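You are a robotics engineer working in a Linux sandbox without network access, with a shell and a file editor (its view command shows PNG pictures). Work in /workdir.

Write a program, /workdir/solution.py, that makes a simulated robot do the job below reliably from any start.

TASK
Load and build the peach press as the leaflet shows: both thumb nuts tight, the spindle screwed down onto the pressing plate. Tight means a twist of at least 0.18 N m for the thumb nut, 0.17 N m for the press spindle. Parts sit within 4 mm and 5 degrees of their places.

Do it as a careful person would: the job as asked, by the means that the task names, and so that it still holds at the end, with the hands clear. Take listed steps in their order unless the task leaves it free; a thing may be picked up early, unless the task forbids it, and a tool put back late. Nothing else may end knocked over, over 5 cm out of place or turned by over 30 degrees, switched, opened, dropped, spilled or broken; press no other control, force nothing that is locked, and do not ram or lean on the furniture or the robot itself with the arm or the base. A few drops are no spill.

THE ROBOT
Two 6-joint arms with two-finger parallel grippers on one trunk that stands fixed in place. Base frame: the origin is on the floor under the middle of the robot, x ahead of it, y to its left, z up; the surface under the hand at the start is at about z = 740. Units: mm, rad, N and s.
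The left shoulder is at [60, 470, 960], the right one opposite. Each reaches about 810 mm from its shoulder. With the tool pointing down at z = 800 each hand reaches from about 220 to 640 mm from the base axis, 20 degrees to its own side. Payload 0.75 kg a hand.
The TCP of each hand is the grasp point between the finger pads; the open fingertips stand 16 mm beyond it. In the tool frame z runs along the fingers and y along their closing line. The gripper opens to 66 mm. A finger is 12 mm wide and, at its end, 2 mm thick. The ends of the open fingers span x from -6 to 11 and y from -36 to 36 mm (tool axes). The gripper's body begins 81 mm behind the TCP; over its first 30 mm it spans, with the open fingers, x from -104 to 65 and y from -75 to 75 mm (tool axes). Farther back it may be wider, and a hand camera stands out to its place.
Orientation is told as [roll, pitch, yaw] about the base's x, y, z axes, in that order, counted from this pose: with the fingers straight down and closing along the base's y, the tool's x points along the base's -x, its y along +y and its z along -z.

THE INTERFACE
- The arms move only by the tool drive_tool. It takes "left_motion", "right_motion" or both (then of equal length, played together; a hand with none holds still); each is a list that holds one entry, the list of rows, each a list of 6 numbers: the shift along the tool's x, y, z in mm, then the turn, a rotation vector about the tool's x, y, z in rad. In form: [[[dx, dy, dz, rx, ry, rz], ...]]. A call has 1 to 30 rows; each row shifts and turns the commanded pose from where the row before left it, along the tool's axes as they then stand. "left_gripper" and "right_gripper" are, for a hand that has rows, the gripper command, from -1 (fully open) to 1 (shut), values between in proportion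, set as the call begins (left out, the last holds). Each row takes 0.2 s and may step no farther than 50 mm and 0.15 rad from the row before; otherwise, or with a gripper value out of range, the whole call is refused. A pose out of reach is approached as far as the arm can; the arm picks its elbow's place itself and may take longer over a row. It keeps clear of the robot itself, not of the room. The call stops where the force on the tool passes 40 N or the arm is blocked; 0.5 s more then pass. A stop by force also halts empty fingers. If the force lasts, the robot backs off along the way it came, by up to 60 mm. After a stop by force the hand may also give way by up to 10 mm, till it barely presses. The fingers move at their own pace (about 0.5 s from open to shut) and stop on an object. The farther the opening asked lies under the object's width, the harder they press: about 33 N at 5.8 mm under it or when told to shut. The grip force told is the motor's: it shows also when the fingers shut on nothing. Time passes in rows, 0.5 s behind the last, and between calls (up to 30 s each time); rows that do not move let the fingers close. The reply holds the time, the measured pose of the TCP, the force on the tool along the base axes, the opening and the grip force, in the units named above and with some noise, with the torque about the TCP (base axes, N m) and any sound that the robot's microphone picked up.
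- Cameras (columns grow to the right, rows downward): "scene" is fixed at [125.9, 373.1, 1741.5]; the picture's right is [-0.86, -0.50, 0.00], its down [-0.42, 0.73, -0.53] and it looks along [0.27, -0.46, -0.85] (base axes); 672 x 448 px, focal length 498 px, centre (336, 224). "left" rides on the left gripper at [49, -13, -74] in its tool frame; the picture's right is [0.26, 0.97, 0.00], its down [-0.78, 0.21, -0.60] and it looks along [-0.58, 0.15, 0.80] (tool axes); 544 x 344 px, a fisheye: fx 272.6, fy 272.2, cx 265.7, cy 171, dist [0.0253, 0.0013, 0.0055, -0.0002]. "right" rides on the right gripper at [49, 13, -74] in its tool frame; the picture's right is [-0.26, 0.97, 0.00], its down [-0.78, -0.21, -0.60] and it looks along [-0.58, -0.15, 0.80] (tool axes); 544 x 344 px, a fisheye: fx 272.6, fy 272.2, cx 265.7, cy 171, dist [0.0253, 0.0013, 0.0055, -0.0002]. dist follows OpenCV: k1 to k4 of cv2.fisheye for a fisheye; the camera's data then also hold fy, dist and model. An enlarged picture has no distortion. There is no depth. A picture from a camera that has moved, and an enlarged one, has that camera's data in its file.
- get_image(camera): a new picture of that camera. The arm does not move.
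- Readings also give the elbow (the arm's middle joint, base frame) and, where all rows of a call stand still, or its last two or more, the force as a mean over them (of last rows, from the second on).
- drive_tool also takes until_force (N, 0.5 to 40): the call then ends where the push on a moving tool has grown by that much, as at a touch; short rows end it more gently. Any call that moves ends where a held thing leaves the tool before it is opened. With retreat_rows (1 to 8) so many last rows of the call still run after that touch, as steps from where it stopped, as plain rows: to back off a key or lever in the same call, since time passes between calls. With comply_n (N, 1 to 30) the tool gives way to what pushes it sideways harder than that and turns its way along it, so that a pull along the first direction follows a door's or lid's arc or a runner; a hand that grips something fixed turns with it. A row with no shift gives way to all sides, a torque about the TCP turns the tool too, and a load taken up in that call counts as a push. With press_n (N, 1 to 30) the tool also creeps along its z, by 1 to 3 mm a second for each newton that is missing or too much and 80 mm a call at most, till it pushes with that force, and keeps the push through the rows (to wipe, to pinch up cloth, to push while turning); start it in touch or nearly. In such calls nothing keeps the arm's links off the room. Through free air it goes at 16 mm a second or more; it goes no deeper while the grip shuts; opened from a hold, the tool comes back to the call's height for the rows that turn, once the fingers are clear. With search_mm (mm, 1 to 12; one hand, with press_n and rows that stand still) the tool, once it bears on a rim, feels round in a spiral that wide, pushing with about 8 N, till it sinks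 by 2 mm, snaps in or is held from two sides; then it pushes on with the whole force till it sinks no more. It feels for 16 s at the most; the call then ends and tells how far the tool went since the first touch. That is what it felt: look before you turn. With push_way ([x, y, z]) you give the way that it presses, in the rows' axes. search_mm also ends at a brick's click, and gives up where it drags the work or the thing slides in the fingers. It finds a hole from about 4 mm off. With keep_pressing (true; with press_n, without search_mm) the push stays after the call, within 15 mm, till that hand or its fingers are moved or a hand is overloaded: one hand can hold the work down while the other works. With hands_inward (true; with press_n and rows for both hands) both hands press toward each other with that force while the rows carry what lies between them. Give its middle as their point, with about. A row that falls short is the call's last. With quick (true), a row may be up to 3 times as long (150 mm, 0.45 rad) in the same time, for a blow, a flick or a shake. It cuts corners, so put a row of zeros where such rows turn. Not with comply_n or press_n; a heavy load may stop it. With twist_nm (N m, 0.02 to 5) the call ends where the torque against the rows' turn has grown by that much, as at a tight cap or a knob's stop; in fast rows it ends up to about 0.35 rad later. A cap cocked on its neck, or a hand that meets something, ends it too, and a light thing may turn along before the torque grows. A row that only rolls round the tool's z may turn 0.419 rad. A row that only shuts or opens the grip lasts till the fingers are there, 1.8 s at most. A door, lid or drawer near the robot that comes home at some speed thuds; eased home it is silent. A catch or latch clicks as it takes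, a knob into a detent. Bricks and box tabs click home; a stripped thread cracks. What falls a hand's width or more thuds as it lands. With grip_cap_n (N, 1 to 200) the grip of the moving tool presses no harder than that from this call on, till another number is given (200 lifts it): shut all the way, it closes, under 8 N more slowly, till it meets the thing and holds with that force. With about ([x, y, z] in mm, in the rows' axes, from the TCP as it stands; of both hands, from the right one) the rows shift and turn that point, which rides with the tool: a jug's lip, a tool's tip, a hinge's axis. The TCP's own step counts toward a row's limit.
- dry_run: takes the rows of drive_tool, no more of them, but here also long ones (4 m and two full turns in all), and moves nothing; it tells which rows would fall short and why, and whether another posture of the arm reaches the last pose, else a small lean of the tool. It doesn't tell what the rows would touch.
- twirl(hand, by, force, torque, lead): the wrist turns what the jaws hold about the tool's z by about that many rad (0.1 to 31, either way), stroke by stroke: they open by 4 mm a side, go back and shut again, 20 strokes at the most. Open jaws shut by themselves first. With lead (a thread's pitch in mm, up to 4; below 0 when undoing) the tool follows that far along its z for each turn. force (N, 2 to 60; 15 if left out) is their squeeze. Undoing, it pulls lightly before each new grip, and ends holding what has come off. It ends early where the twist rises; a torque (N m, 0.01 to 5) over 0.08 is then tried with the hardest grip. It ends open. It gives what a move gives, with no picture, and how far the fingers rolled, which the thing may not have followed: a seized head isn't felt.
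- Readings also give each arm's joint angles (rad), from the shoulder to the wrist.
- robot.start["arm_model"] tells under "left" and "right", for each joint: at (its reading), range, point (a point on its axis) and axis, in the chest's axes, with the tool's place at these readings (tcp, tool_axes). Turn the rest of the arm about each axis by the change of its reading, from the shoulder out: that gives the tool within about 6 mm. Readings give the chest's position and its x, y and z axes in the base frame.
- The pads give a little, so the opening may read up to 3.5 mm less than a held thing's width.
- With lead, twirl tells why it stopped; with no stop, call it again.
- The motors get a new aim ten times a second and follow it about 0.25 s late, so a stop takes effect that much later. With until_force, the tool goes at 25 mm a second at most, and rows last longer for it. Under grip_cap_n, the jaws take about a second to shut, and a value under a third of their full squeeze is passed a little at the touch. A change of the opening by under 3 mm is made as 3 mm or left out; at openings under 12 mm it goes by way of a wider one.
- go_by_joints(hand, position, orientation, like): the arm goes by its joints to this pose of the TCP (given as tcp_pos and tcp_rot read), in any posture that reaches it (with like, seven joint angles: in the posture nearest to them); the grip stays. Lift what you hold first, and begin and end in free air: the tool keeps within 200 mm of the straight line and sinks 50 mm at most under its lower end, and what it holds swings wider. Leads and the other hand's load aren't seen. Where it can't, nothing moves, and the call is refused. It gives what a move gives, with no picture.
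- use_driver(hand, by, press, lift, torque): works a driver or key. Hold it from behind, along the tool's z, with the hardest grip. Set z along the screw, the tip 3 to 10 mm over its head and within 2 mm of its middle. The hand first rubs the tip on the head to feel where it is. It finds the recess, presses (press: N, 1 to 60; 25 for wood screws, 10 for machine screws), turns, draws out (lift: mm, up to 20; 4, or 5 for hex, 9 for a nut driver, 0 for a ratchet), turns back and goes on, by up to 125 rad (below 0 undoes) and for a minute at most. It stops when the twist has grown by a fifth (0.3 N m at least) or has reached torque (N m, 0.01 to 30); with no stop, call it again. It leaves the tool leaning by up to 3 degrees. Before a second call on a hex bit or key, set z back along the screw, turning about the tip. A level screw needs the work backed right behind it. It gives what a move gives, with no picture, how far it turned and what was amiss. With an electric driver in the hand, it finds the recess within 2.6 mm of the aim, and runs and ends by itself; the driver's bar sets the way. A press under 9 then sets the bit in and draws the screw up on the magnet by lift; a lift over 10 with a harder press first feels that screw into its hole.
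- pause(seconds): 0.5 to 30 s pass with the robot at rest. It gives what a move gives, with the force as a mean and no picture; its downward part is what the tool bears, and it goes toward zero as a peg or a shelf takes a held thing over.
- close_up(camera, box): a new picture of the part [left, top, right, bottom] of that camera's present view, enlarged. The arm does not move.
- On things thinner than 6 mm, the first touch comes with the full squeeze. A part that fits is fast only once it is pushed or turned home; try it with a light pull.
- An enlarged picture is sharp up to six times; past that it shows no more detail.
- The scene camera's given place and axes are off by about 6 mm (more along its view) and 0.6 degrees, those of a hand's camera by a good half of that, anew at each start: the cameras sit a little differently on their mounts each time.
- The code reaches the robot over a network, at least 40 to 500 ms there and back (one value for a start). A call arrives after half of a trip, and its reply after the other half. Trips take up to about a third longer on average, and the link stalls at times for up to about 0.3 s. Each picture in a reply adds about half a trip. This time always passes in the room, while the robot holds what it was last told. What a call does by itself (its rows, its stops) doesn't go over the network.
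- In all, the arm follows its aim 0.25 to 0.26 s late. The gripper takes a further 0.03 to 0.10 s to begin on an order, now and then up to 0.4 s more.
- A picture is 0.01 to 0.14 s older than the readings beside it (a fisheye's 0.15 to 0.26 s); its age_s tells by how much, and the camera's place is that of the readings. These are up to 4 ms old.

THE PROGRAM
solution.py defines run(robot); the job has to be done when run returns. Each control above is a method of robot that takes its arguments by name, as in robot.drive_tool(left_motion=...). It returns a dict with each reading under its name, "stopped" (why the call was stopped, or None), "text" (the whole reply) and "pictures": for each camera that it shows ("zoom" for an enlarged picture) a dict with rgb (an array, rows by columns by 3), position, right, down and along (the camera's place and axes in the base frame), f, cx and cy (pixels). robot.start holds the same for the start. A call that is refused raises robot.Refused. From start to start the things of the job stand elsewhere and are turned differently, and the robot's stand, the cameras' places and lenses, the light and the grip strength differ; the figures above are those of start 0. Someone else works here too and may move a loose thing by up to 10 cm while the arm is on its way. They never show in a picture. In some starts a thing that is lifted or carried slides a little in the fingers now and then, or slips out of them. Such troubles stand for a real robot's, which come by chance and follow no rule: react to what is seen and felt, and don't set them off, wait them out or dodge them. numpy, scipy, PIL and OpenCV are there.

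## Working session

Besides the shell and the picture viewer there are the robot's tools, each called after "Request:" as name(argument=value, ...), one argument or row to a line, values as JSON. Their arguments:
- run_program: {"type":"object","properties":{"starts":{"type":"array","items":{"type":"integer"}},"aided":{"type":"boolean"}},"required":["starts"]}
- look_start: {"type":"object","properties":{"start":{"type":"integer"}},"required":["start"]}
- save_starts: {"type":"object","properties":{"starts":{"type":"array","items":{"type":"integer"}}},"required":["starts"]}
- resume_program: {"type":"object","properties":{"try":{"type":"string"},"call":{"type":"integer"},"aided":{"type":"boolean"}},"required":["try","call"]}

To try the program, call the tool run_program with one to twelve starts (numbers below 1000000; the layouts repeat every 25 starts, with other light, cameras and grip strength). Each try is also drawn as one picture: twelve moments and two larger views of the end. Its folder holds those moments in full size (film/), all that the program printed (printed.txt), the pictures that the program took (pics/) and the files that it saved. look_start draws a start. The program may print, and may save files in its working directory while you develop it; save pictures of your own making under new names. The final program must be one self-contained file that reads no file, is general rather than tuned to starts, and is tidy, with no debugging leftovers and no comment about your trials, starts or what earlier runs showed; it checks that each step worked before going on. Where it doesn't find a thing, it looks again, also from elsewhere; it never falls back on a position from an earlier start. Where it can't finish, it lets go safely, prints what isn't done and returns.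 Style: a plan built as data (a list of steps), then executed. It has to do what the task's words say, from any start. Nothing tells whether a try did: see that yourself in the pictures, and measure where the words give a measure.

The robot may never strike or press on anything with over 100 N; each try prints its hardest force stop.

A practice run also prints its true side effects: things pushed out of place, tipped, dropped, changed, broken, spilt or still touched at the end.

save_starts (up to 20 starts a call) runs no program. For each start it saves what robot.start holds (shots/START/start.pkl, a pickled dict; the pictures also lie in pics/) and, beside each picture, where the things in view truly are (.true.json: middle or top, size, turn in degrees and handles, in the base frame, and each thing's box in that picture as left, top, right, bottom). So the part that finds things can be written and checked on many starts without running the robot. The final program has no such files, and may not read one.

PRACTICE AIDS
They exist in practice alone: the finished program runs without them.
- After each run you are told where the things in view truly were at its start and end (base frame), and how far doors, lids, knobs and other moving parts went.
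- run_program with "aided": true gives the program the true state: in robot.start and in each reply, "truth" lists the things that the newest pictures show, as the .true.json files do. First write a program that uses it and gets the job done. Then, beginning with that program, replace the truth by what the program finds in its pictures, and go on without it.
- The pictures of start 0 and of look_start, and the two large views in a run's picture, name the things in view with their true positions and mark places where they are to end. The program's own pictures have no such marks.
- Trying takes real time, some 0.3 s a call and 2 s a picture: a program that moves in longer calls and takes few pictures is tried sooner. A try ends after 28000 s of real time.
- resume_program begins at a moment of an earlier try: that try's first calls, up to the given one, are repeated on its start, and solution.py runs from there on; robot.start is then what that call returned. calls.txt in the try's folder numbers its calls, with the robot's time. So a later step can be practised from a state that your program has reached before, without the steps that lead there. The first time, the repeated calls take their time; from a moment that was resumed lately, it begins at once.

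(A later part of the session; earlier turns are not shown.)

```bash
cd /workdir; ls; wc -l src/*
```

```text
exp
pics
runs
shots
solution.py
src
start0
tmp
tools
   147 src/a_geometry.py
    57 src/b_parts.py
   230 src/b_shapes.py
    13 src/c_colours.py
   281 src/c_vision.py
   198 src/d_arm.py
   155 src/e_room.py
   212 src/f_finding.py
   108 src/g_grips.py
   592 src/h_builder.py
   222 src/i_job.py
  2215 total
```

```bash
cd /workdir; cat src/a_geometry.py src/b_shapes.py src/b_parts.py
```

```text
"""Builds the peach press with two arms, guided by the hand cameras.

Units are mm, rad and N. A pose is a 4x4 matrix; most functions also take stacks of them.
"""
from contextlib import contextmanager, suppress
from dataclasses import dataclass, field
from functools import cached_property
from itertools import product

import cv2
import numpy as np
from scipy.optimize import least_squares
from scipy.spatial.transform import Rotation

TABLE = 740.0
DEG = np.pi / 180


class Trouble(Exception):
    """A step did not go as planned."""


class OutOfReach(Trouble):
    """The press stands where the arms can't work on it."""


class Stuck(Trouble):
    """A part on its thread does not go where it should."""


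class Slipped(Trouble):
    """The held thing is gone from the fingers."""


# ---------------------------------------------------------------- poses

def shift(x=0.0, y=0.0, z=0.0):
    offset = np.stack(np.broadcast_arrays(x, y, z), -1)
    pose = np.tile(np.eye(4), offset.shape[:-1] + (1, 1))
    pose[..., :3, 3] = offset
    return pose


def turn(axis, angle):
    i, j = {'x': (1, 2), 'y': (2, 0), 'z': (0, 1)}[axis]
    pose = np.tile(np.eye(4), np.shape(angle) + (1, 1))
    pose[..., i, i] = pose[..., j, j] = np.cos(angle)
    pose[..., j, i] = np.sin(angle)
    pose[..., i, j] = -np.sin(angle)
    return pose


def pose_of(step):
    """The pose for a shift and a rotation vector, six numbers."""
    step = np.asarray(step, float)
    pose = shift(step[..., 0], step[..., 1], step[..., 2])
    pose[..., :3, :3] = Rotation.from_rotvec(step[..., 3:]).as_matrix()
    return pose


def step_of(pose):
    return np.concatenate([pose[..., :3, 3], Rotation.from_matrix(pose[..., :3, :3]).as_rotvec()], -1)


def invert(pose):
    return np.linalg.inv(pose)


def carry(pose, points):
    """Points (n, 3) given in a frame, expressed in the frame's parent."""
    return points @ np.swapaxes(pose[..., :3, :3], -1, -2) + pose[..., None, :3, 3]


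def length(vectors):
    return np.linalg.norm(vectors, axis=-1)


def unit(vectors):
    return vectors / np.maximum(length(vectors), 1e-9)[..., None]


def heading(vector):
    return np.arctan2(vector[..., 1], vector[..., 0])


def wrap(angle, period=2 * np.pi):
    return (angle + period / 2) % period - period / 2


def lean(pose):
    """The angle between a frame's z and the vertical."""
    return np.arccos(np.clip(pose[..., 2, 2], -1, 1))


def grid(*axes):
    """Every combination of the values, one flat array for each axis."""
    return [values.ravel() for values in np.meshgrid(*axes, indexing='ij')]


def between(start, end, count):
    """Poses on the straight way from start (left out) to end."""
    steps = np.linspace(0, 1, count + 1)[1:, None] * step_of(invert(start) @ end)
    return start @ pose_of(steps)


DOWN = turn('y', np.pi)


def pointing(azimuth, tilt, spin=0.0):
    """Fingers tilted out of the vertical toward an azimuth, then rolled about themselves."""
    return turn('z', azimuth) @ turn('y', -tilt) @ DOWN @ turn('z', spin)


# ---------------------------------------------------------------- kinematics

SHOULDERS = {'left': np.array([60.0, 470.0, 960.0]), 'right': np.array([60.0, -470.0, 960.0])}
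ELBOW_OFFSET, UPPER_ARM, FOREARM, HAND = 60.0, 300.0, 300.0, 199.75
# The ranges in use keep off the joints' stops, the stretched elbow and the straight wrist.
JOINT_LOW = np.array([-2.0, -1.2, 0.45, -2.9, 0.28, -2.95])
JOINT_HIGH = np.array([2.0, 1.19, 2.9, 2.9, 2.12, 2.95])


def arm_frames(root, joints):
    """The poses of upper arm, forearm and tool, for an arm whose shoulder has the pose `root`."""
    q = np.moveaxis(joints, -1, 0)
    upper = root @ turn('z', q[0]) @ turn('y', q[1]) @ shift(z=UPPER_ARM)
    fore = upper @ shift(ELBOW_OFFSET) @ turn('y', q[2]) @ shift(z=FOREARM)
    return upper, fore, fore @ turn('z', q[3]) @ turn('y', q[4]) @ turn('z', q[5]) @ shift(z=HAND)


def arm_joints(root, tool):
    """The joint angles for a tool pose, elbow up; the arm is stretched toward what is too far."""
    tool = invert(root) @ tool
    wrist = tool[..., :3, 3] - HAND * tool[..., :3, 2]
    upper, crank = np.hypot(ELBOW_OFFSET, UPPER_ARM), np.arctan2(ELBOW_OFFSET, UPPER_ARM)
    bend = np.arccos(np.clip((length(wrist) ** 2 - upper ** 2 - FOREARM ** 2) / (2 * upper * FOREARM), -1, 1))
    slope = (np.arctan2(length(wrist[..., :2]), wrist[..., 2])
             - np.arctan2(FOREARM * np.sin(bend), upper + FOREARM * np.cos(bend)))
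    rest = np.swapaxes(turn('z', heading(wrist)) @ turn('y', slope + bend), -1, -2) @ tool
    return np.stack([heading(wrist), slope - crank, bend + crank, heading(rest[..., :3, 2]), lean(rest),
                     np.arctan2(rest[..., 2, 1], -rest[..., 2, 0])], -1)


def joint_margin(joints):
    """How far the nearest joint is from the end of its range; below zero it is beyond."""
    return np.minimum(joints - JOINT_LOW, JOINT_HIGH - joints).min(-1)


# ---------------------------------------------------------------- shapes

def circle(radius, z, x=0.0):
    """Points on a level circle, with their tangents: (n, 2, 3)."""
    angle = np.linspace(0, 2 * np.pi, int(np.clip(2 * radius, 14, 56)), endpoint=False)
    cos, sin, zero = np.cos(angle), np.sin(angle), 0 * angle
    return np.stack([np.c_[x + radius * cos, radius * sin, z + zero], np.c_[-sin, cos, zero]], 1)


def segment(start, end, spacing=5.0):
    start, end = np.array(start, float), np.array(end, float)
    count = int(np.clip(length(end - start) / spacing, 2, 24))
    share = (np.arange(count)[:, None] + 0.5) / count
    return np.stack([start + share * (end - start), np.tile(unit(end - start), (count, 1))], 1)


def corner_distance(*gaps):
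    """The signed distance to a convex body from the distances to its faces."""
    return np.sqrt(sum(np.maximum(gap, 0) ** 2 for gap in gaps)) + np.minimum(np.maximum.reduce(gaps), 0)


class Bore:
    """An upright round hole, given as (radius, z) from below; a blind one has a floor."""

    def __init__(self, *profile, x=0.0, blind=False):
        self.radii, self.heights = np.array(profile, float).T
        self.x, self.blind = x, blind

    def outside(self, points):
        return np.hypot(points[..., 0] - self.x, points[..., 1]) - np.interp(points[..., 2], self.heights, self.radii)

    def depth(self, points):
        inside = -self.outside(points)
        return np.minimum(inside, points[..., 2] - self.heights[0]) if self.blind else inside

    def creases(self):
        return [circle(radius, z, self.x) for radius, z in zip(self.radii, self.heights)]


class Round(Bore):
    """An upright turned body, given as (radius, z) from below."""

    def __init__(self, *profile, x=0.0, bores=()):
        super().__init__(*profile, x=x)
        self.bores = bores

    def distance(self, points):
        z = points[..., 2]
        return corner_distance(self.outside(points), np.maximum(self.heights[0] - z, z - self.heights[-1]))

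    def flanks(self, eye):
        """The lines along which the wall turns away from the eye."""
        toward, lines = eye[:2] - [self.x, 0], []
        for (r0, r1), (z0, z1) in zip(zip(self.radii, self.radii[1:]), zip(self.heights, self.heights[1:])):
            cosine = (r0 + (r1 - r0) / (z1 - z0) * (eye[2] - z0)) / max(length(toward), 1e-6)
            if z1 - z0 > 4 and abs(cosine) < 0.9:
                for angle in heading(toward) + np.array([1, -1]) * np.arccos(cosine):
                    ends = [(self.x + r * np.cos(angle), r * np.sin(angle), z) for r, z in ((r0, z0), (r1, z1))]
                    lines.append(segment(*ends, spacing=3.0))
        return lines


class Knob:
    """An upright knob with six lobes, one of them along x."""
    bores = ()

    def __init__(self, radius, lobe, low, high):
        self.radius, self.lobe, self.low, self.high = radius, lobe, low, high

    def reach(self, angle):
        return self.radius + self.lobe * np.cos(6 * angle)

    def rim(self, z, count):
        angle = np.linspace(0, 2 * np.pi, count, endpoint=False) + np.array([[0], [1e-3]])
        here, ahead = np.stack([self.reach(angle) * np.cos(angle), self.reach(angle) * np.sin(angle), z + 0 * angle], -1)
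        return np.stack([here, unit(ahead - here)], 1)

    def distance(self, points):
        z = points[..., 2]
        return corner_distance(length(points[..., :2]) - self.reach(heading(points)),
                               np.maximum(self.low - z, z - self.high))

    def creases(self):
        return [self.rim(z, 48) for z in (self.low, self.high)]

    def flanks(self, eye):
        points, tangents = np.swapaxes(self.rim(self.low, 240), 0, 1)
        facing = np.cross(tangents, eye - points)[:, 2] > 0
        return [segment(point, [*point[:2], self.high], 3.0) for point in points[facing != np.roll(facing, 1)]]


class Block:
    def __init__(self, low, high, bores=()):
        self.low, self.high, self.bores = np.array(low, float), np.array(high, float), bores

    def distance(self, points):
        return corner_distance(*np.moveaxis(np.maximum(self.low - points, points - self.high), -1, 0))

    def creases(self):
        corners = np.array(grid(*zip(self.low, self.high))).T
        return [segment(a, b) for a in corners for b in corners if (b > a).sum() == 1 and (b >= a).all()]

    def flanks(self, eye):
        return []


class Balls:
    """Spheres, given as (x, y, z, radius)."""
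    bores = ()

    def __init__(self, spheres):
        self.spheres = spheres

    def distance(self, points):
        return (length(points[..., None, :] - self.spheres[:, :3]) - self.spheres[:, 3]).min(-1)

    def creases(self):
        return [circle(radius, z, x) + [[0, y, 0], [0, 0, 0]] for x, y, z, radius in self.spheres]


class Placed:
    """A whole shape as one solid of a larger one."""
    bores = ()

    def __init__(self, shape, pose):
        self.shape, self.pose, self.inverse = shape, pose, invert(pose)

    def moved(self, line):
        return np.stack([carry(self.pose, line[:, 0]), line[:, 1] @ self.pose[:3, :3].T], 1)

    def distance(self, points):
        return self.shape.distance(carry(self.inverse, points))

    def creases(self):
        return [self.moved(self.shape.creases)]

    def flanks(self, eye):
        eye = carry(self.inverse, eye[None])[0]
        return [self.moved(line) for solid in self.shape.solids for line in solid.flanks(eye)]


@dataclass(eq=False)
class Shape:
    """What a thing looks like and the room it takes.

    It looks the same again after a turn of `symmetry` about its z (0: after any turn). It lies on the
    table in one of its `rests`, or leans out of that by about `wobble`; after a fall it may also lie
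    rolled over by one of its `falls`. A round thing with lobes has to be tried in each of its `spins`.
    Falls and spins are in degrees.
    """
    solids: list
    marks: list = field(default_factory=list)
    paints: dict = field(default_factory=dict)
    symmetry: float = 0.0
    rests: list = field(default_factory=lambda: [shift()])
    wobble: float = 0.006
    falls: tuple = ()
    spins: tuple = (0,)

    def distance(self, points):
        return np.minimum.reduce([np.maximum.reduce([solid.distance(points)] + [b.depth(points) for b in solid.bores])
                                  for solid in self.solids])

    @cached_property
    def creases(self):
        bodies = self.solids + [bore for solid in self.solids for bore in solid.bores]
        return np.vstack([line for body in bodies for line in body.creases()] + self.marks)

    @cached_property
    def middle(self):
        return (self.creases[:, 0].min(0) + self.creases[:, 0].max(0)) / 2

    @cached_property
    def radius(self):
        return length(self.creases[:, 0] - self.middle).max()

    @cached_property
    def all_rests(self):
        fallen = [turn('x', fall * DEG) @ shift(*-self.middle) for fall in self.falls]
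        return self.rests + [shift(z=-carry(pose, self.creases[:, 0])[:, 2].min()) @ pose for pose in fallen]

    def hides(self, points, eye, start=0.0):
        """Which of the points the eye cannot see for this shape."""
        ways, far = unit(eye - points), length(eye - points)
        along, hidden = np.full(len(points), start), np.zeros(len(points), bool)
        for _ in range(40):
            gap = self.distance(points + along[:, None] * ways)
            hidden |= gap < -0.08
            along = np.minimum(along + np.maximum(0.8 * gap, 0.4 + 0.03 * along), far)
            if (hidden | (along > np.minimum(far - 1, 400))).all():
                break
        return hidden

    def outline(self, eye):
        """The edges that the eye sees, as points and tangents."""
        edges = np.vstack([self.creases] + [line for solid in self.solids for line in solid.flanks(eye)])
        return edges[~self.hides(edges[:, 0], eye, 0.4)]


@dataclass(eq=False)
class Thing:
    name: str
    shape: Shape
    pose: np.ndarray = None
    seen_from: np.ndarray = None
    fallen: bool = False

    @property
    def rests(self):
        return self.shape.all_rests if self.fallen else self.shape.rests

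    @property
    def middle(self):
        return carry(self.pose, self.shape.middle[None])[0]

    def distance(self, points):
        return self.shape.distance(carry(invert(self.pose), points))

    def hides(self, points, eye):
        ways = unit(points - eye)
        near = length(np.cross(self.middle - eye, ways)) < self.shape.radius
        near &= length(points - eye) > length(self.middle - eye) - self.shape.radius
        if near.any():
            frame = invert(self.pose)
            near[near] = self.shape.hides(carry(frame, points[near]), carry(frame, eye[None])[0], 1.0)
        return near


#SHAPES
def around(radius, z, count=10):
    angle = np.linspace(0, 2 * np.pi, count, endpoint=False)
    return np.c_[radius * np.cos(angle), radius * np.sin(angle), z + 0 * angle]


def spots(xs, ys, z):
    return np.array(grid(xs, ys, [z]), float).T


POST_X, BASE_TOP, RECESS_FLOOR, POST_TOP, STUD_TOP = 78.0, 17.0, 12.0, 115.0, 143.0
POSTS = (-POST_X, POST_X)
PEDESTAL, DISH_FLOOR = 20.0, 4.0

BASE = Shape([Block((-100, -65, 0), (100, 65, BASE_TOP),
                    [Bore((48.7, RECESS_FLOOR), (48.7, 16), (50, BASE_TOP), blind=True)])]
             + [Round((8, BASE_TOP), (8, POST_TOP), x=x) for x in POSTS]
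             + [Round((4, POST_TOP), (4, STUD_TOP - 1), (3, STUD_TOP), x=x) for x in POSTS],
             paints={'green': spots((-94, -60, -20, 20, 60, 94), (-59, -30, 30, 59), BASE_TOP)}, symmetry=np.pi)
PAN = Shape([Round((46.5, 0), (56, 27), bores=[Bore((46.4, 4.3), (54.8, 27), blind=True)]),
             Round((4, 4.3), (4, 10), (2.5, 12))],
            paints={'grey': np.vstack([around(38, 5), around(18, 5, 5)])})
DRAIN = Shape([Round((28, 0), (28, 7.6), bores=[Bore((4.6, 6.4), (5.8, 7.6))])],
              paints={'slate': np.vstack([around(26, 7.6), around(9, 7.6, 4)])},
              rests=[shift(z=PEDESTAL), shift()], falls=(180,))
RING = Shape([Round((24.5, 0), (26.1, 8), (24.5, 16), bores=[Bore((9, 16))])], [circle(11.5, 16)],
             paints={'peach': np.vstack([around(21, 16), around(15, 16, 5)])},
             rests=[shift(z=DISH_FLOOR), shift()], falls=(90,))
DIVIDER = Shape([Round((28, 1), (28, 3.8), (27, 5))], paints={'white': np.vstack([around(23, 5), around(8, 5, 4)])},
                rests=[shift(z=PEDESTAL), shift()])
SLEEVE = Shape([Round((32.5, 0), (32.5, 65.6), bores=[Bore((29.5, 0), (29.5, 64.3), (31, 66))])], falls=(90,))
PRESSER = Shape([Round((28.1, 0), (28.1, 5.2), (26.7, 6.8)), Round((11, 6.8), (11, 34.1)), Round((8.8, 34.1), (8.8, 37))],
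                paints={'brown': around(20, 6.8), 'grey': around(4, 37, 4)},
                rests=[shift(z=PEDESTAL), shift()], falls=(120,))
BAR = Shape([Block((-94, -15, 0), (94, 15, 16), [Bore((5.4, 16), x=x) for x in POSTS] + [Bore((7.4, 16))])],
            [circle(12.4, 16)], paints={'green': spots((-89, -62, -42, -22, 22, 42, 62, 89), (-9, 9), 16)},
            symmetry=np.pi, wobble=0.18, falls=(90, -90, 180))
NUT = Shape([Round((9, 0), (9, 5.4)), Round((15, 5.4), (15, 16.5), (14.5, 17), bores=[Bore((4.4, 16.3), (4.9, 17))])],
            paints={'brass': around(10, 17, 8)}, falls=(42, 90, 180))
SPINDLE = Shape([Round((3, 0), (4.4, 1.5), (4.4, 16)), Round((5.8, 16), (5.8, 61)), Knob(23.9, 1.1, 61, 77)],
                paints={'red': np.vstack([around(19, 65, 7), around(19, 74, 7)])}, wobble=0.1, spins=(0, 15, 30, 45),
                rests=[shift(-50, 0, 3.5) @ turn('y', 71 * DEG), shift(-50, 0, 28) @ turn('y', 90 * DEG),
                       shift(z=78) @ DOWN])
DISH = Shape([Block((-80, -45, 0), (80, 45, DISH_FLOOR))]
             + [Block((-80, y, DISH_FLOOR), (80, y + 5, 7)) for y in (-45, 40)]
             + [Block((x, -45, DISH_FLOOR), (x + 5, 45, 7)) for x in (-80, 75)],
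             paints={'grey': np.vstack([spots((-70, 0, 70), (-30, 0, 30), DISH_FLOOR)])}, symmetry=np.pi)
BOARD = Shape([Block((-125, -40, 0), (125, 40, 9))] + [Round((20, 9), (20, PEDESTAL), x=x) for x in (-85, 0, 85)],
              paints={'brown': spots((-119, -43, 43, 119), (-33, -20, 20, 33), 9)}, symmetry=np.pi)
REST = Shape([Block((-130, -25, 0), (130, 25, 5)), Block((80, -25, 5), (130, 25, 40), [Bore((7, 40), x=105)])]
             + [Block((x - 4.7, -25, 5), (x + 4.7, 25, 15.3)) for x in (-80, 20)],
             paints={'brown': np.vstack([spots((-120, -95, -60, -30, 0, 45), (-17, 17), 5),
                                         spots((88, 122), (-17, 17), 40)])}, symmetry=2 * np.pi)
# The leaflet faces the robot to within 40 degrees.
LEAFLET = Shape([Block((-210, 0, -1), (210, 297, 0))], symmetry=80 * DEG, wobble=0.01,
                paints={'grey': spots(range(-200, 201, 40), (9, 50, 100, 160), 0),
                        'wood': np.vstack([spots(range(-200, 201, 40), [-10], 20), spots((-226, 226), (5, 20), 0)])},
                rests=[turn('z', -130 * DEG) @ turn('x', 63 * DEG)])
```

```bash
cd /workdir; cat src/c_colours.py src/c_vision.py src/d_arm.py
```

```text
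# The ranges of redness, blueness and brightness, counted from those of the table.
COLOURS = {'green': ((-0.9, -0.28), (0.0, 0.25), (-1.4, 0.1)),
           'white': ((-0.3, -0.09), (0.17, 0.45), (-0.15, 1.0)),
           'grey': ((-0.3, -0.09), (0.17, 0.45), (-0.7, 1.0)),
           'slate': ((-0.22, -0.07), (0.15, 0.35), (-1.8, -0.55)),
           'peach': ((-0.05, 0.3), (-1.7, -0.3), (-0.3, 0.9)),
           'brass': ((-0.15, 0.22), (-1.4, -0.35), (-0.9, 0.7)),
           'red': ((0.55, 1.5), (-0.25, 0.3), (-1.4, 0.3)),
           'brown': ((0.08, 0.22), (-0.22, 0.05), (-0.8, 0.15)),
           'wood': ((-0.06, 0.09), (-0.15, 0.1), (-0.8, 0.45))}
FINGER_CORNERS = np.array([(x, y, z) for z, low, high, thick in ((16, -3, 8, 2), (0, -8, 13, 9), (-29, -21, 22, 22),
                                                                 (-48, -28, 28, 28))
                           for x in (low, high) for y in (0, thick)], float)

# ---------------------------------------------------------------- seeing

DIRECTIONS = 8
#COLOURS


def distance_to(mask):
    return cv2.distanceTransform((~mask).astype(np.uint8), cv2.DIST_L2, 3).clip(0, 1000)


class View:
    """An enlarged picture from a hand camera, with the arm's state when it was taken."""

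    def __init__(self, picture, arm):
        self.rgb, self.arm, self.opening = picture['rgb'], arm, arm.opening
        self.focal, self.centre = float(picture['f']), np.float32([picture['cx'], picture['cy']])
        self.size = np.array(self.rgb.shape[1::-1])
        self.joints, self.paints = arm.joints, {}

    @property
    def tool(self):
        return self.arm.tool(self.joints)

    @property
    def pose(self):
        return self.tool @ self.arm.mount

    @property
    def eye(self):
        return self.pose[:3, 3]

    def project(self, points):
        """The pixels of points in the camera's frame."""
        return points[..., :2] * (self.focal / np.maximum(points[..., 2:], 5.0)) + self.centre

    def sample(self, picture, pixels, *layer):
        column, row = ((pixels[..., i] + 0.5).clip(0, int(self.size[i]) - 1).astype(np.int32) for i in (0, 1))
        return picture[(*layer, row, column)]

    def shows(self, pose, shape):
        seen = carry(invert(self.pose) @ pose, shape.creases[::5, 0])
        return (self.sample(self.free, self.project(seen)) & (seen[:, 2] > 20)).mean() > 0.6

    @cached_property
    def free(self):
        """Where the picture is not covered by the fingers; its border counts as covered."""
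        free = np.pad(np.ones(self.size[::-1] - 8, np.uint8), 4)
        for side in (-1, 1):
            corners = FINGER_CORNERS * [1, side, 1] + [0, side * self.opening / 2, 0]
            hull = cv2.convexHull(self.project(carry(invert(self.arm.mount), corners)).astype(np.int32))
            cv2.fillConvexPoly(free, hull, 0)
            cv2.polylines(free, [hull], True, 0, int(self.focal * self.arm.mount_doubt / 45) + 3)
        return free > 0

    @cached_property
    def tones(self):
        return cv2.GaussianBlur(np.log(self.rgb.astype(np.float32) + 50), (0, 0), 0.9)

    @cached_property
    def edge_gaps(self):
        """For each direction of edge, every pixel's distance to the nearest such edge."""
        smooth = cv2.GaussianBlur(self.tones, (0, 0), 0.7)
        dx, dy = cv2.Sobel(smooth, -1, 1, 0) / 8, cv2.Sobel(smooth, -1, 0, 1) / 8
        xx, xy, yy = (dx * dx).sum(2), (dx * dy).sum(2), (dy * dy).sum(2)
        strength, angle = np.sqrt(xx + yy), np.arctan2(2 * xy, xx - yy) / 2
        faint = 1e4 * np.clip(3 * np.median(strength), 0.008, 0.02)
        across = [(1e4 * strength * part(angle)).astype(np.int16) for part in (np.cos, np.sin)]
        edges = cv2.Canny(*across, faint, 1.5 * faint, L2gradient=True) > 0
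        return np.array([distance_to(edges & (np.abs(wrap(angle - way, np.pi)) < 0.33))
                         for way in np.arange(DIRECTIONS) * np.pi / DIRECTIONS], np.float16)

    @property
    def colours(self):
        """Redness, blueness and brightness, as logarithms."""
        red, green, blue = np.moveaxis(np.log(cv2.GaussianBlur(self.rgb, (0, 0), 1.0).astype(np.float32) + 4), 2, 0)
        return np.dstack([red - green, blue - green, np.maximum(red, green)])

    def edge_match(self, pixels, normals, width):
        """How close each pixel is to an edge across its normal, from 0 to 1."""
        ways = np.round(heading(normals) * (DIRECTIONS / np.pi)).astype(np.int32) % DIRECTIONS
        return np.maximum(1 - (self.sample(self.edge_gaps, pixels, ways).astype(np.float32) / width) ** 2, 0)

    def paint(self, name):
        """How well each pixel has a named colour, from 0 to 1."""
        if name not in self.paints:
            low, high = np.array(COLOURS[name], np.float32).T
            colours = self.colours - self.arm.table_colour
            beyond = np.maximum(low - colours, colours - high) / np.float32([0.05, 0.08, 0.3])
            self.paints[name] = np.clip(1 - beyond.max(2), 0, 1).astype(np.float16)
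        return self.paints[name]

    def nearest_edges(self, pixels, normals, reach):
        """How far along the normals the likeliest edges lie, and how strong they are."""
        offsets = np.arange(-reach - 1.5, reach + 1.6, 0.5)
        lines = pixels[:, None] + offsets[:, None] * normals[:, None]
        tones = sum(cv2.remap(self.tones, (lines + aside * normals[:, None, ::-1] * [1, -1]).astype(np.float32), None,
                              cv2.INTER_LINEAR, borderMode=cv2.BORDER_REPLICATE) for aside in (-1.5, 0, 1.5)) / 3
        slope, offsets = length(tones[:, 2:] - tones[:, :-2]), offsets[2:-2]
        before, peak, after = slope[:, :-2], slope[:, 1:-1], slope[:, 2:]
        merit = ((peak > before) & (peak >= after)) * np.minimum(peak, 0.09) * np.exp(-(offsets / reach) ** 2)
        best = np.arange(len(pixels)), merit.argmax(1)
        fraction = (before - after)[best] / np.minimum((before - 2 * peak + after)[best], -1e-6)
        return offsets[best[1]] + 0.25 * np.clip(fraction, -1, 1), np.where(merit[best] > 0, peak[best], 0)


class Sketch:
    """The edges and coloured spots of a shape that a view should show with the shape near a pose."""

    def __init__(self, view, shape, pose, others=()):
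        self.view, self.from_base = view, invert(view.pose)
        eye = view.eye
        local_eye = carry(invert(pose), eye[None])[0]

        def shown(points):
            world = carry(pose, points)
            seen = view.sample(view.free, view.project(carry(self.from_base, world)))
            for other in others:
                seen &= ~other.hides(world, eye)
            return seen

        edges = shape.outline(local_eye)
        seen = shown(edges[:, 0])
        self.edges, self.share = edges[seen], seen.mean()
        self.spots = [(name, marks[shown(marks)]) for name, marks in shape.paints.items()]

    def pixels(self, poses, points):
        return self.view.project(carry(self.from_base @ poses, points))

    def lines(self, poses, every=1):
        """The pixels of the edge points and the edges' normals there."""
        points, tangents = np.swapaxes(self.edges[::every], 0, 1)
        pixels = self.pixels(poses, points)
        return pixels, (self.pixels(poses, points + 0.1 * tangents) - pixels)[..., ::-1] * [-1, 1]

    def edge_score(self, poses, width, every=1):
        matches = self.view.edge_match(*self.lines(poses, every), width)
        return matches.sum(-1) / max(matches.shape[-1], 1)

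    def paint_score(self, poses):
        scores = [self.view.sample(self.view.paint(name), self.pixels(poses, marks)).mean(-1, float)
                  for name, marks in self.spots if len(marks)]
        return np.mean(scores, 0) if scores else np.ones(poses.shape[:-2])

    def match(self, pose, reach):
        """Pairs the edge points with edges in the picture; gives the weighted misses for any pose."""
        pixels, normals = self.lines(pose)
        normals = unit(normals)
        offsets, strength = self.view.nearest_edges(pixels, normals, reach)
        found = pixels + offsets[:, None] * normals
        weights = np.sqrt(np.clip((strength - 0.008) / 0.06, 0, 1))
        return lambda poses: ((self.pixels(poses, self.edges[:, 0]) - found) * normals).sum(-1) * weights


@dataclass
class Fit:
    pose: np.ndarray
    edges: float = 0.0
    paint: float = 0.0
    share: float = 0.0

    @property
    def merit(self):
        return self.edges * (0.4 + 0.6 * self.paint) * min(1.0, 0.4 + self.share)

    @property
    def near_merit(self):
        """The merit from close by, where edges tell more and highlights may wash out the colour."""
        return self.edges * (0.8 + 0.2 * self.paint) * min(1.0, 0.6 + self.share)


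def fit(view, shape, guess, spread, others=()):
    """The pose near a guess at which a shape best matches a view.

    `spread` is the doubt in the guess: three shifts and three turns along the base's axes.
    """
    spread = np.maximum(np.maximum(spread, 1e-5), np.r_[0, 0, 0, 0.1 * np.abs(guess[:3, 2])] * (len(shape.spins) > 1))
    return max((fit_from(view, shape, guess @ turn('z', spin * DEG), spread, others) for spin in shape.spins),
               key=lambda found: found.edges)


def fit_from(view, shape, guess, spread, others):
    """A random search over ever smaller steps, then a least-squares match of the edges."""
    pivot = shift(*carry(guess, shape.middle[None])[0])
    random = np.random.default_rng(0)

    def posed(steps):
        return pivot @ pose_of(steps * spread) @ invert(pivot) @ guess

    sketch = Sketch(view, shape, guess, others)
    if len(sketch.edges) < 16:
        return Fit(guess)
    slope = (sketch.pixels(posed(1e-3 * np.eye(6)), sketch.edges[:, 0]) - sketch.pixels(guess, sketch.edges[:, 0])) / 1e-3
    effect = np.einsum('inu,jnu->ij', slope, slope) / len(sketch.edges)
    blur = np.sqrt(np.trace(effect) / 3)
    steps = np.vstack([np.zeros(6), random.normal(size=(int(np.clip(300 * blur, 600, 5000)), 6))])
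    while blur > 0.8:
        poses = posed(steps)
        merit = (sketch.edge_score(poses, 1.5 + 0.35 * blur, len(sketch.edges) // (60 if blur > 4 else 140) + 1)
                 + 0.7 * sketch.paint_score(poses) - 0.004 * (steps ** 2).sum(1))
        parents = steps[np.argsort(-merit)[:30]]
        if blur > 5:
            sketch = Sketch(view, shape, posed(parents[0]), others)
            if len(sketch.edges) < 16:
                return Fit(guess)
        blur *= 0.7
        scatter = np.linalg.cholesky(np.linalg.inv(effect / (0.3 * blur) ** 2 + 6 * np.eye(6)))
        steps = np.vstack([parents, np.repeat(parents, 18, 0) + random.normal(size=(540, 6)) @ scatter.T])
    step = steps[0]
    for reach in (3.5, 2.5, 2.0):
        sketch = Sketch(view, shape, posed(step), others)
        if len(sketch.edges) < 16:
            return Fit(guess)
        misses = sketch.match(posed(step), reach)
        for _ in range(4):
            miss = misses(posed(step))
            slope = (misses(posed(step + 1e-3 * np.eye(6))) - miss) / 1e-3
            weighted = slope * 0.5 / (1 + (miss / 0.6) ** 2)
            step = step - np.linalg.solve(weighted @ slope.T + np.eye(6), weighted @ miss + step)
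    pose = posed(step)
    return Fit(pose, sketch.edge_score(pose, 2.5), sketch.paint_score(pose), sketch.share)


def refit(view, shape, guess, near, wide, others=()):
    """A fit from close by: within the `near` spread, or within the `wide` one if that is clearly better."""
    first = fit(view, shape, guess, near, others)
    if first.near_merit > 0.66:
        return first
    second = fit(view, shape, guess, wide, others)
    return second if second.near_merit > first.near_merit + 0.06 else first


def table_colour(views):
    """The colour of the wood as a camera shows it; other colours are told from it."""
    colours = np.vstack([view.colours[view.free][::23] for view in views])
    warmth = colours[:, 0] - colours[:, 1]
    return np.median(colours[(warmth > 0.2) & (warmth < 1.0) & (colours[:, 2] > 4.3)], 0)


def likely_poses(view, shape, rests, low, high, ground):
    """The three poses on a level patch at which the colours and upper edges of a shape suit a view best."""
    spacing = np.clip(shape.radius / 10, 2.0, 14.0)
    places = np.array(grid(*(np.arange(a, b, spacing) for a, b in zip(low, high)), [ground])).T
    to_camera = invert(view.pose)
    seen = carry(to_camera, places)
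    margin = view.focal * (0.5 * shape.radius + 15) / np.maximum(seen[:, 2:], 20)
    inside = (seen[:, 2] > 30) & (np.abs(view.project(seen) - view.size / 2) < view.size / 2 + margin).all(1)
    for name, marks in shape.paints.items():
        reach = max(length(carry(rest, marks)).mean() for rest in rests) + 2 * spacing
        far = view.sample(distance_to(view.paint(name) > 0.5), view.project(seen))
        inside &= far * seen[:, 2] < view.focal * reach
    places, seen, found = places[inside], seen[inside].astype(np.float32), []

    def pixels(chosen, pose, points):
        return view.project(seen[chosen, None] + (carry(pose, points) @ to_camera[:3, :3].T).astype(np.float32))

    def mean(values, where):
        shown = view.sample(view.free, where)
        return (values * shown).sum(1, np.float32) / np.maximum(shown.sum(1), 0.45 * shown.shape[1])

    for rest in rests if len(places) else ():
        edges = shape.outline(carry(invert(rest), np.array([[0, 0, 3000.0]]))[0])
        points, tangents = np.swapaxes(edges[::len(edges) // 70 + 1], 0, 1)
        sweep = shape.symmetry or 2 * np.pi * (0.1 < lean(rest) < 3)
        for pose in turn('z', np.arange(0, sweep + 1e-3, 1.3 * spacing / shape.radius)) @ rest:
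            chosen, paint = np.arange(len(places)), np.ones(len(places))
            for name, marks in shape.paints.items():
                where = pixels(chosen, pose, marks)
                paint = paint * mean(view.sample(view.paint(name), where), where)
                best = np.argsort(-paint)[:300 if sweep else 4000]
                chosen, paint = chosen[best], paint[best]
            where = pixels(chosen, pose, points)
            normals = (pixels(chosen, pose, points + 0.3 * tangents) - where)[..., ::-1] * [-1, 1]
            width = 1 + 0.9 * spacing * view.focal / seen[chosen, 2:]
            score = mean(view.edge_match(where, normals, width), where) * (0.15 + 0.85 * paint)
            found += [(score[i], shift(*places[chosen[i]]) @ pose) for i in np.argsort(-score)[:6 if sweep else 80]]
    distinct = []
    for score, pose in sorted(found, key=lambda entry: -entry[0]):
        if len(distinct) < 3 and all(length(pose[:3, 3] - other[:3, 3]) > 4 * spacing for _, other in distinct):
            distinct.append((score, pose))
    return distinct

# ---------------------------------------------------------------- the arms

OPEN = 66.0
FRICTION_BAND = np.array([0.15, 1.1, 0.35, 0.2, 0.2, 0.28]) * DEG
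FINE_JOINTS = np.array([[0, 0, 0, 1, 1, 1], [1, 0, 0, 1, 1, 1], [0, 0, 1, 1, 1, 1], [1, 0, 1, 1, 1, 1], [1, 1, 1, 1, 1, 1]])
ERROR_SIZES = np.array([np.array([1.2, 0.4, 0.4, 3.0, 1.6, 2.0]) * DEG,
                        [5.0, 2.0, 1.0, 0.4 * DEG, 0.4 * DEG, 0.0],
                        [3.0, 3.0, 3.5, 0.25 * DEG, 0.25 * DEG, 0.25 * DEG]])


def camera_pose(picture):
    pose = shift(*picture['position'])
    axes = np.array([picture['right'], picture['down'], picture['along']], float).T
    pose[:3, :3] = Rotation.from_matrix(axes).as_matrix()
    return pose


class Arm:
    """One arm with its gripper and camera. Joints are as read, poses are the calibrated ones."""

    def __init__(self, robot, side):
        self.robot, self.side, self.shoulder = robot, side, SHOULDERS[side]
        self.lens = robot.start['pictures'][side]
        self.root = self.given_root = shift(*self.shoulder)
        self.errors, self.offsets = np.zeros(18), np.zeros(6)
        self.read(robot.start)
        self.given_mount = invert(self.tool()) @ camera_pose(self.lens)
        self.mount, self.mount_doubt = self.given_mount, 6.0
        self.table_colour = None
        self.held, self.in_hand, self.grips = None, None, None
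        self.aim = self.joints
        self.aim_known = False
        # How far the aim lies from the joints when their friction bears nothing.
        self.sag = np.array([0.0, -1.0, -0.2, 0.0, 0.0, 0.0]) * DEG

    def read(self, reply):
        tool = shift(*reply[self.side + '_tcp_pos'])
        tool[:3, :3] = Rotation.from_euler('xyz', reply[self.side + '_tcp_rot']).as_matrix()
        self.joints = arm_joints(self.given_root, tool @ DOWN)
        self.readings = reply[self.side + '_joint angles']
        self.opening = reply[self.side + '_opening']
        self.force = np.array(reply[self.side + '_ft_force'])
        self.torque = np.array(reply[self.side + '_ft_torque'])
        return reply

    def frames(self, joints):
        return arm_frames(self.root, joints + self.offsets)

    def tool(self, joints=None):
        return self.frames(self.joints if joints is None else joints)[-1]

    def given_tool(self, joints):
        """The tool's pose as the robot itself reckons it."""
        return arm_frames(self.given_root, joints)[-1]

    def solve(self, tool):
        return arm_joints(self.root, tool) - self.offsets

    def correct(self, errors):
        """Takes on errors of the joints, the shoulder and the camera's mount, in units of ERROR_SIZES."""
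        joints, root, mount = np.reshape(errors, (3, 6)) * ERROR_SIZES
        self.errors, self.offsets, self.root = np.array(errors), joints, self.given_root @ pose_of(root)
        self.mount = shift(*mount[:3]) @ self.given_mount @ pose_of(np.r_[0, 0, 0, mount[3:]])

    def look(self, points=None):
        """A picture, taken at rest, that holds the points; without points, a wide one of the table below."""
        for _ in range(4):
            before = self.tool()
            self.read(self.robot.pause(seconds=0.5))
            if length(before[:3, 3] - self.tool()[:3, 3]) < 0.8:
                break
        box = [116, 0, 416, 110] if points is None else self.box_around(points)
        return View(self.robot.close_up(camera=self.side, box=box)['pictures']['zoom'], self)

    def box_around(self, points):
        seen = carry(invert(self.tool() @ self.mount), points)
        rays = np.clip(seen[:, :2] / np.maximum(seen[:, 2:], 10), -1.1, 1.1)
        middle, half = (rays.min(0) + rays.max(0)) / 2, max(np.ptp(rays, axis=0).max() / 2, 0.17)
        ends = middle + np.array([[-half, 0], [half, 0]])
        angle = np.arctan(length(ends))[:, None]
        bent = angle * (1 + sum(k * angle ** (2 * i + 2) for i, k in enumerate(self.lens['dist'])))
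        pixels = unit(ends) * bent * [self.lens['f'], self.lens['fy']] + [self.lens['cx'], self.lens['cy']]
        height, width = self.lens['rgb'].shape[:2]
        row = int(np.clip(pixels[:, 1].mean(), 20, height - 20))
        return [int(np.clip(pixels[0, 0], 0, width - 60)), row - 20, int(np.clip(pixels[1, 0], 60, width)), row + 20]

    def take_aim(self):
        """Makes the commanded pose known again. The hand has to be in free air."""
        self.aim = self.joints + self.sag
        tool = self.given_tool(self.aim)
        angles = Rotation.from_matrix((tool @ DOWN)[:3, :3]).as_euler('xyz')
        self.read(self.robot.go_by_joints(hand=self.side, position=tool[:3, 3].tolist(),
                                          orientation=angles.tolist(), like=list(self.readings)))
        self.aim_known = True

    def steps(self, aims):
        tools = self.given_tool(aims)
        return step_of(invert(tools[:-1]) @ tools[1:])

    def short_rows(self, aims):
        """Splits the steps between aims that are longer than a row may be."""
        aims = np.vstack([self.aim, aims])
        steps = self.steps(aims)
        rolling = length(steps[:, 3:5]) < 1e-5
        sizes = np.maximum(length(steps[:, :3]) / 48, length(steps[:, 3:]) / np.where(rolling, 0.41, 0.145))
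        return np.vstack([np.linspace(start, end, int(size) + 2)[1:] for start, end, size in zip(aims, aims[1:], sizes)])

    def drive(self, aims, **options):
        """Commands one row for each set of joint angles; tells whether all of them ran."""
        aims = self.short_rows(aims)
        for first in range(0, len(aims), 30):
            batch = np.vstack([self.aim, aims[first:first + 30]])
            rows = np.round(self.steps(batch), 7).tolist()
            reply = self.read(self.robot.drive_tool(**{self.side + '_motion': [rows]}, **options))
            self.aim = batch[-1]
            if reply['stopped'] or any('out of reach' in key for key in reply):
                self.aim, self.aim_known = self.joints, False
                if self.held and 'left the tool' in str(reply['stopped']):
                    raise Slipped(f'the {self.drop(fallen=True).name} slipped out of the fingers')
                return False
        return True

    def drop(self, fallen=False):
        """Stops counting the held thing as part of the hand."""
        thing, self.held = self.held, None
        thing.pose, thing.fallen = self.tool() @ self.in_hand, thing.fallen or fallen
        return thing

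    def relax(self):
        """Takes the push off whatever the hand touches."""
        self.drive(np.array([(self.aim + self.joints + self.sag) / 2, self.joints + self.sag]))

    def grip(self, opening, squeeze=200.0):
        command = {self.side + '_gripper': float(np.clip(1 - 2 * opening / OPEN, -1, 1))}
        self.drive(np.array([self.aim] * (1 if squeeze > 30 else 8)), grip_cap_n=squeeze, **command)

    def roll(self, angle, feed=0.0, stride=0.4, **options):
        """Turns the tool about its z, while it goes forward by `feed` mm."""
        share = np.linspace(0, 1, int(abs(angle) / stride) + 2)[1:]
        tools = self.given_tool(self.aim) @ shift(z=share * feed) @ turn('z', share * angle)
        return self.drive(arm_joints(self.given_root, tools), **options)

    def twist(self):
        """The torque that opposes a forward roll, with the wrist's friction in it."""
        return -self.torque @ self.tool()[:3, 2]

    def follow(self, path, pace=30.0, **options):
        """Runs through joint angles at about `pace` mm a row, leading each joint by its friction."""
        path = np.vstack([self.joints, path])
        moving = np.clip(np.diff(path, axis=0) / (0.05 * DEG), -1, 1)
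        aims = np.vstack([self.aim, path[1:] + self.sag + moving * FRICTION_BAND])
        steps = self.steps(aims)
        spent = np.cumsum(np.r_[0, np.maximum(length(steps[:, :3]), 300 * length(steps[:, 3:])) + 1e-6])
        marks = np.linspace(0, spent[-1], int(spent[-1] / pace) + 2)[1:]
        rows = np.stack([np.interp(marks, spent, column) for column in aims.T], -1)
        if not self.drive(np.vstack([rows, rows[-1]]), **options):
            return False
        sliding = (np.abs(moving[-1]) == 1) & (np.abs(path[-1] - path[len(path) * 2 // 3 - 1]) > FRICTION_BAND)
        self.sag += sliding * 0.6 * np.clip(path[-1] - self.joints, -0.7 * DEG, 0.7 * DEG)
        return True

    def straight(self, goal, pace=15.0, **options):
        """Moves the tool along a straight line."""
        step = step_of(invert(self.tool()) @ goal)
        count = int(max(length(step[:3]), 200 * length(step[3:])) / 10) + 1
        return self.follow(self.solve(between(self.tool(), goal, count)), pace, **options)

    def settle(self, goal, riding=np.eye(4), across=0.5, upright=1.0, spin=2 * DEG, tries=10):
        """Brings a frame that rides with the tool to the goal, by the lightest joints that can do it."""
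        scale = np.array([across, across, upright, 1.2 * DEG, 1.2 * DEG, spin])

        def miss(joints):
            now = self.tool(joints) @ riding
            return np.concatenate([goal[:3, 3] - now[..., :3, 3], step_of(goal @ invert(now))[..., 3:]], -1) / scale

        def size(error):
            return max(length(error[:2]), abs(error[2]), length(error[3:]))

        for _ in range(tries):
            error = miss(self.joints)
            if size(error) < 1 and abs(self.aim - self.joints - self.sag)[1] < FRICTION_BAND[1] / 2:
                return True
            slope = (error - miss(self.joints + 1e-4 * np.eye(6))).T / 1e-4
            for used in FINE_JOINTS:
                part = slope * used
                wanted = np.linalg.solve(part.T @ part + np.eye(6) / (3 * DEG) ** 2, part.T @ error)
                if size(error - part @ wanted) < 0.85:
                    break
            wanted *= min(1, 2 * DEG / np.abs(wanted).max())
            reversing = (wanted * (self.aim - self.joints - self.sag) < 0) & (np.abs(wanted) > 0.05 * DEG)
            aim = self.aim + 0.7 * wanted + reversing * np.sign(wanted) * FRICTION_BAND
            before, aim[1] = self.joints[1], self.joints[1] + wanted[1] + self.sag[1]
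            pulse = aim + np.sign(wanted) * FRICTION_BAND * (np.arange(6) == 1)
            if not self.drive(np.array([(self.aim + pulse) / 2, pulse, pulse, aim] if used[1] else [aim])):
                return False
            self.sag[1] += used[1] * 0.5 * np.clip(before + wanted[1] - self.joints[1], -DEG, DEG)
        return size(miss(self.joints)) < 1
```

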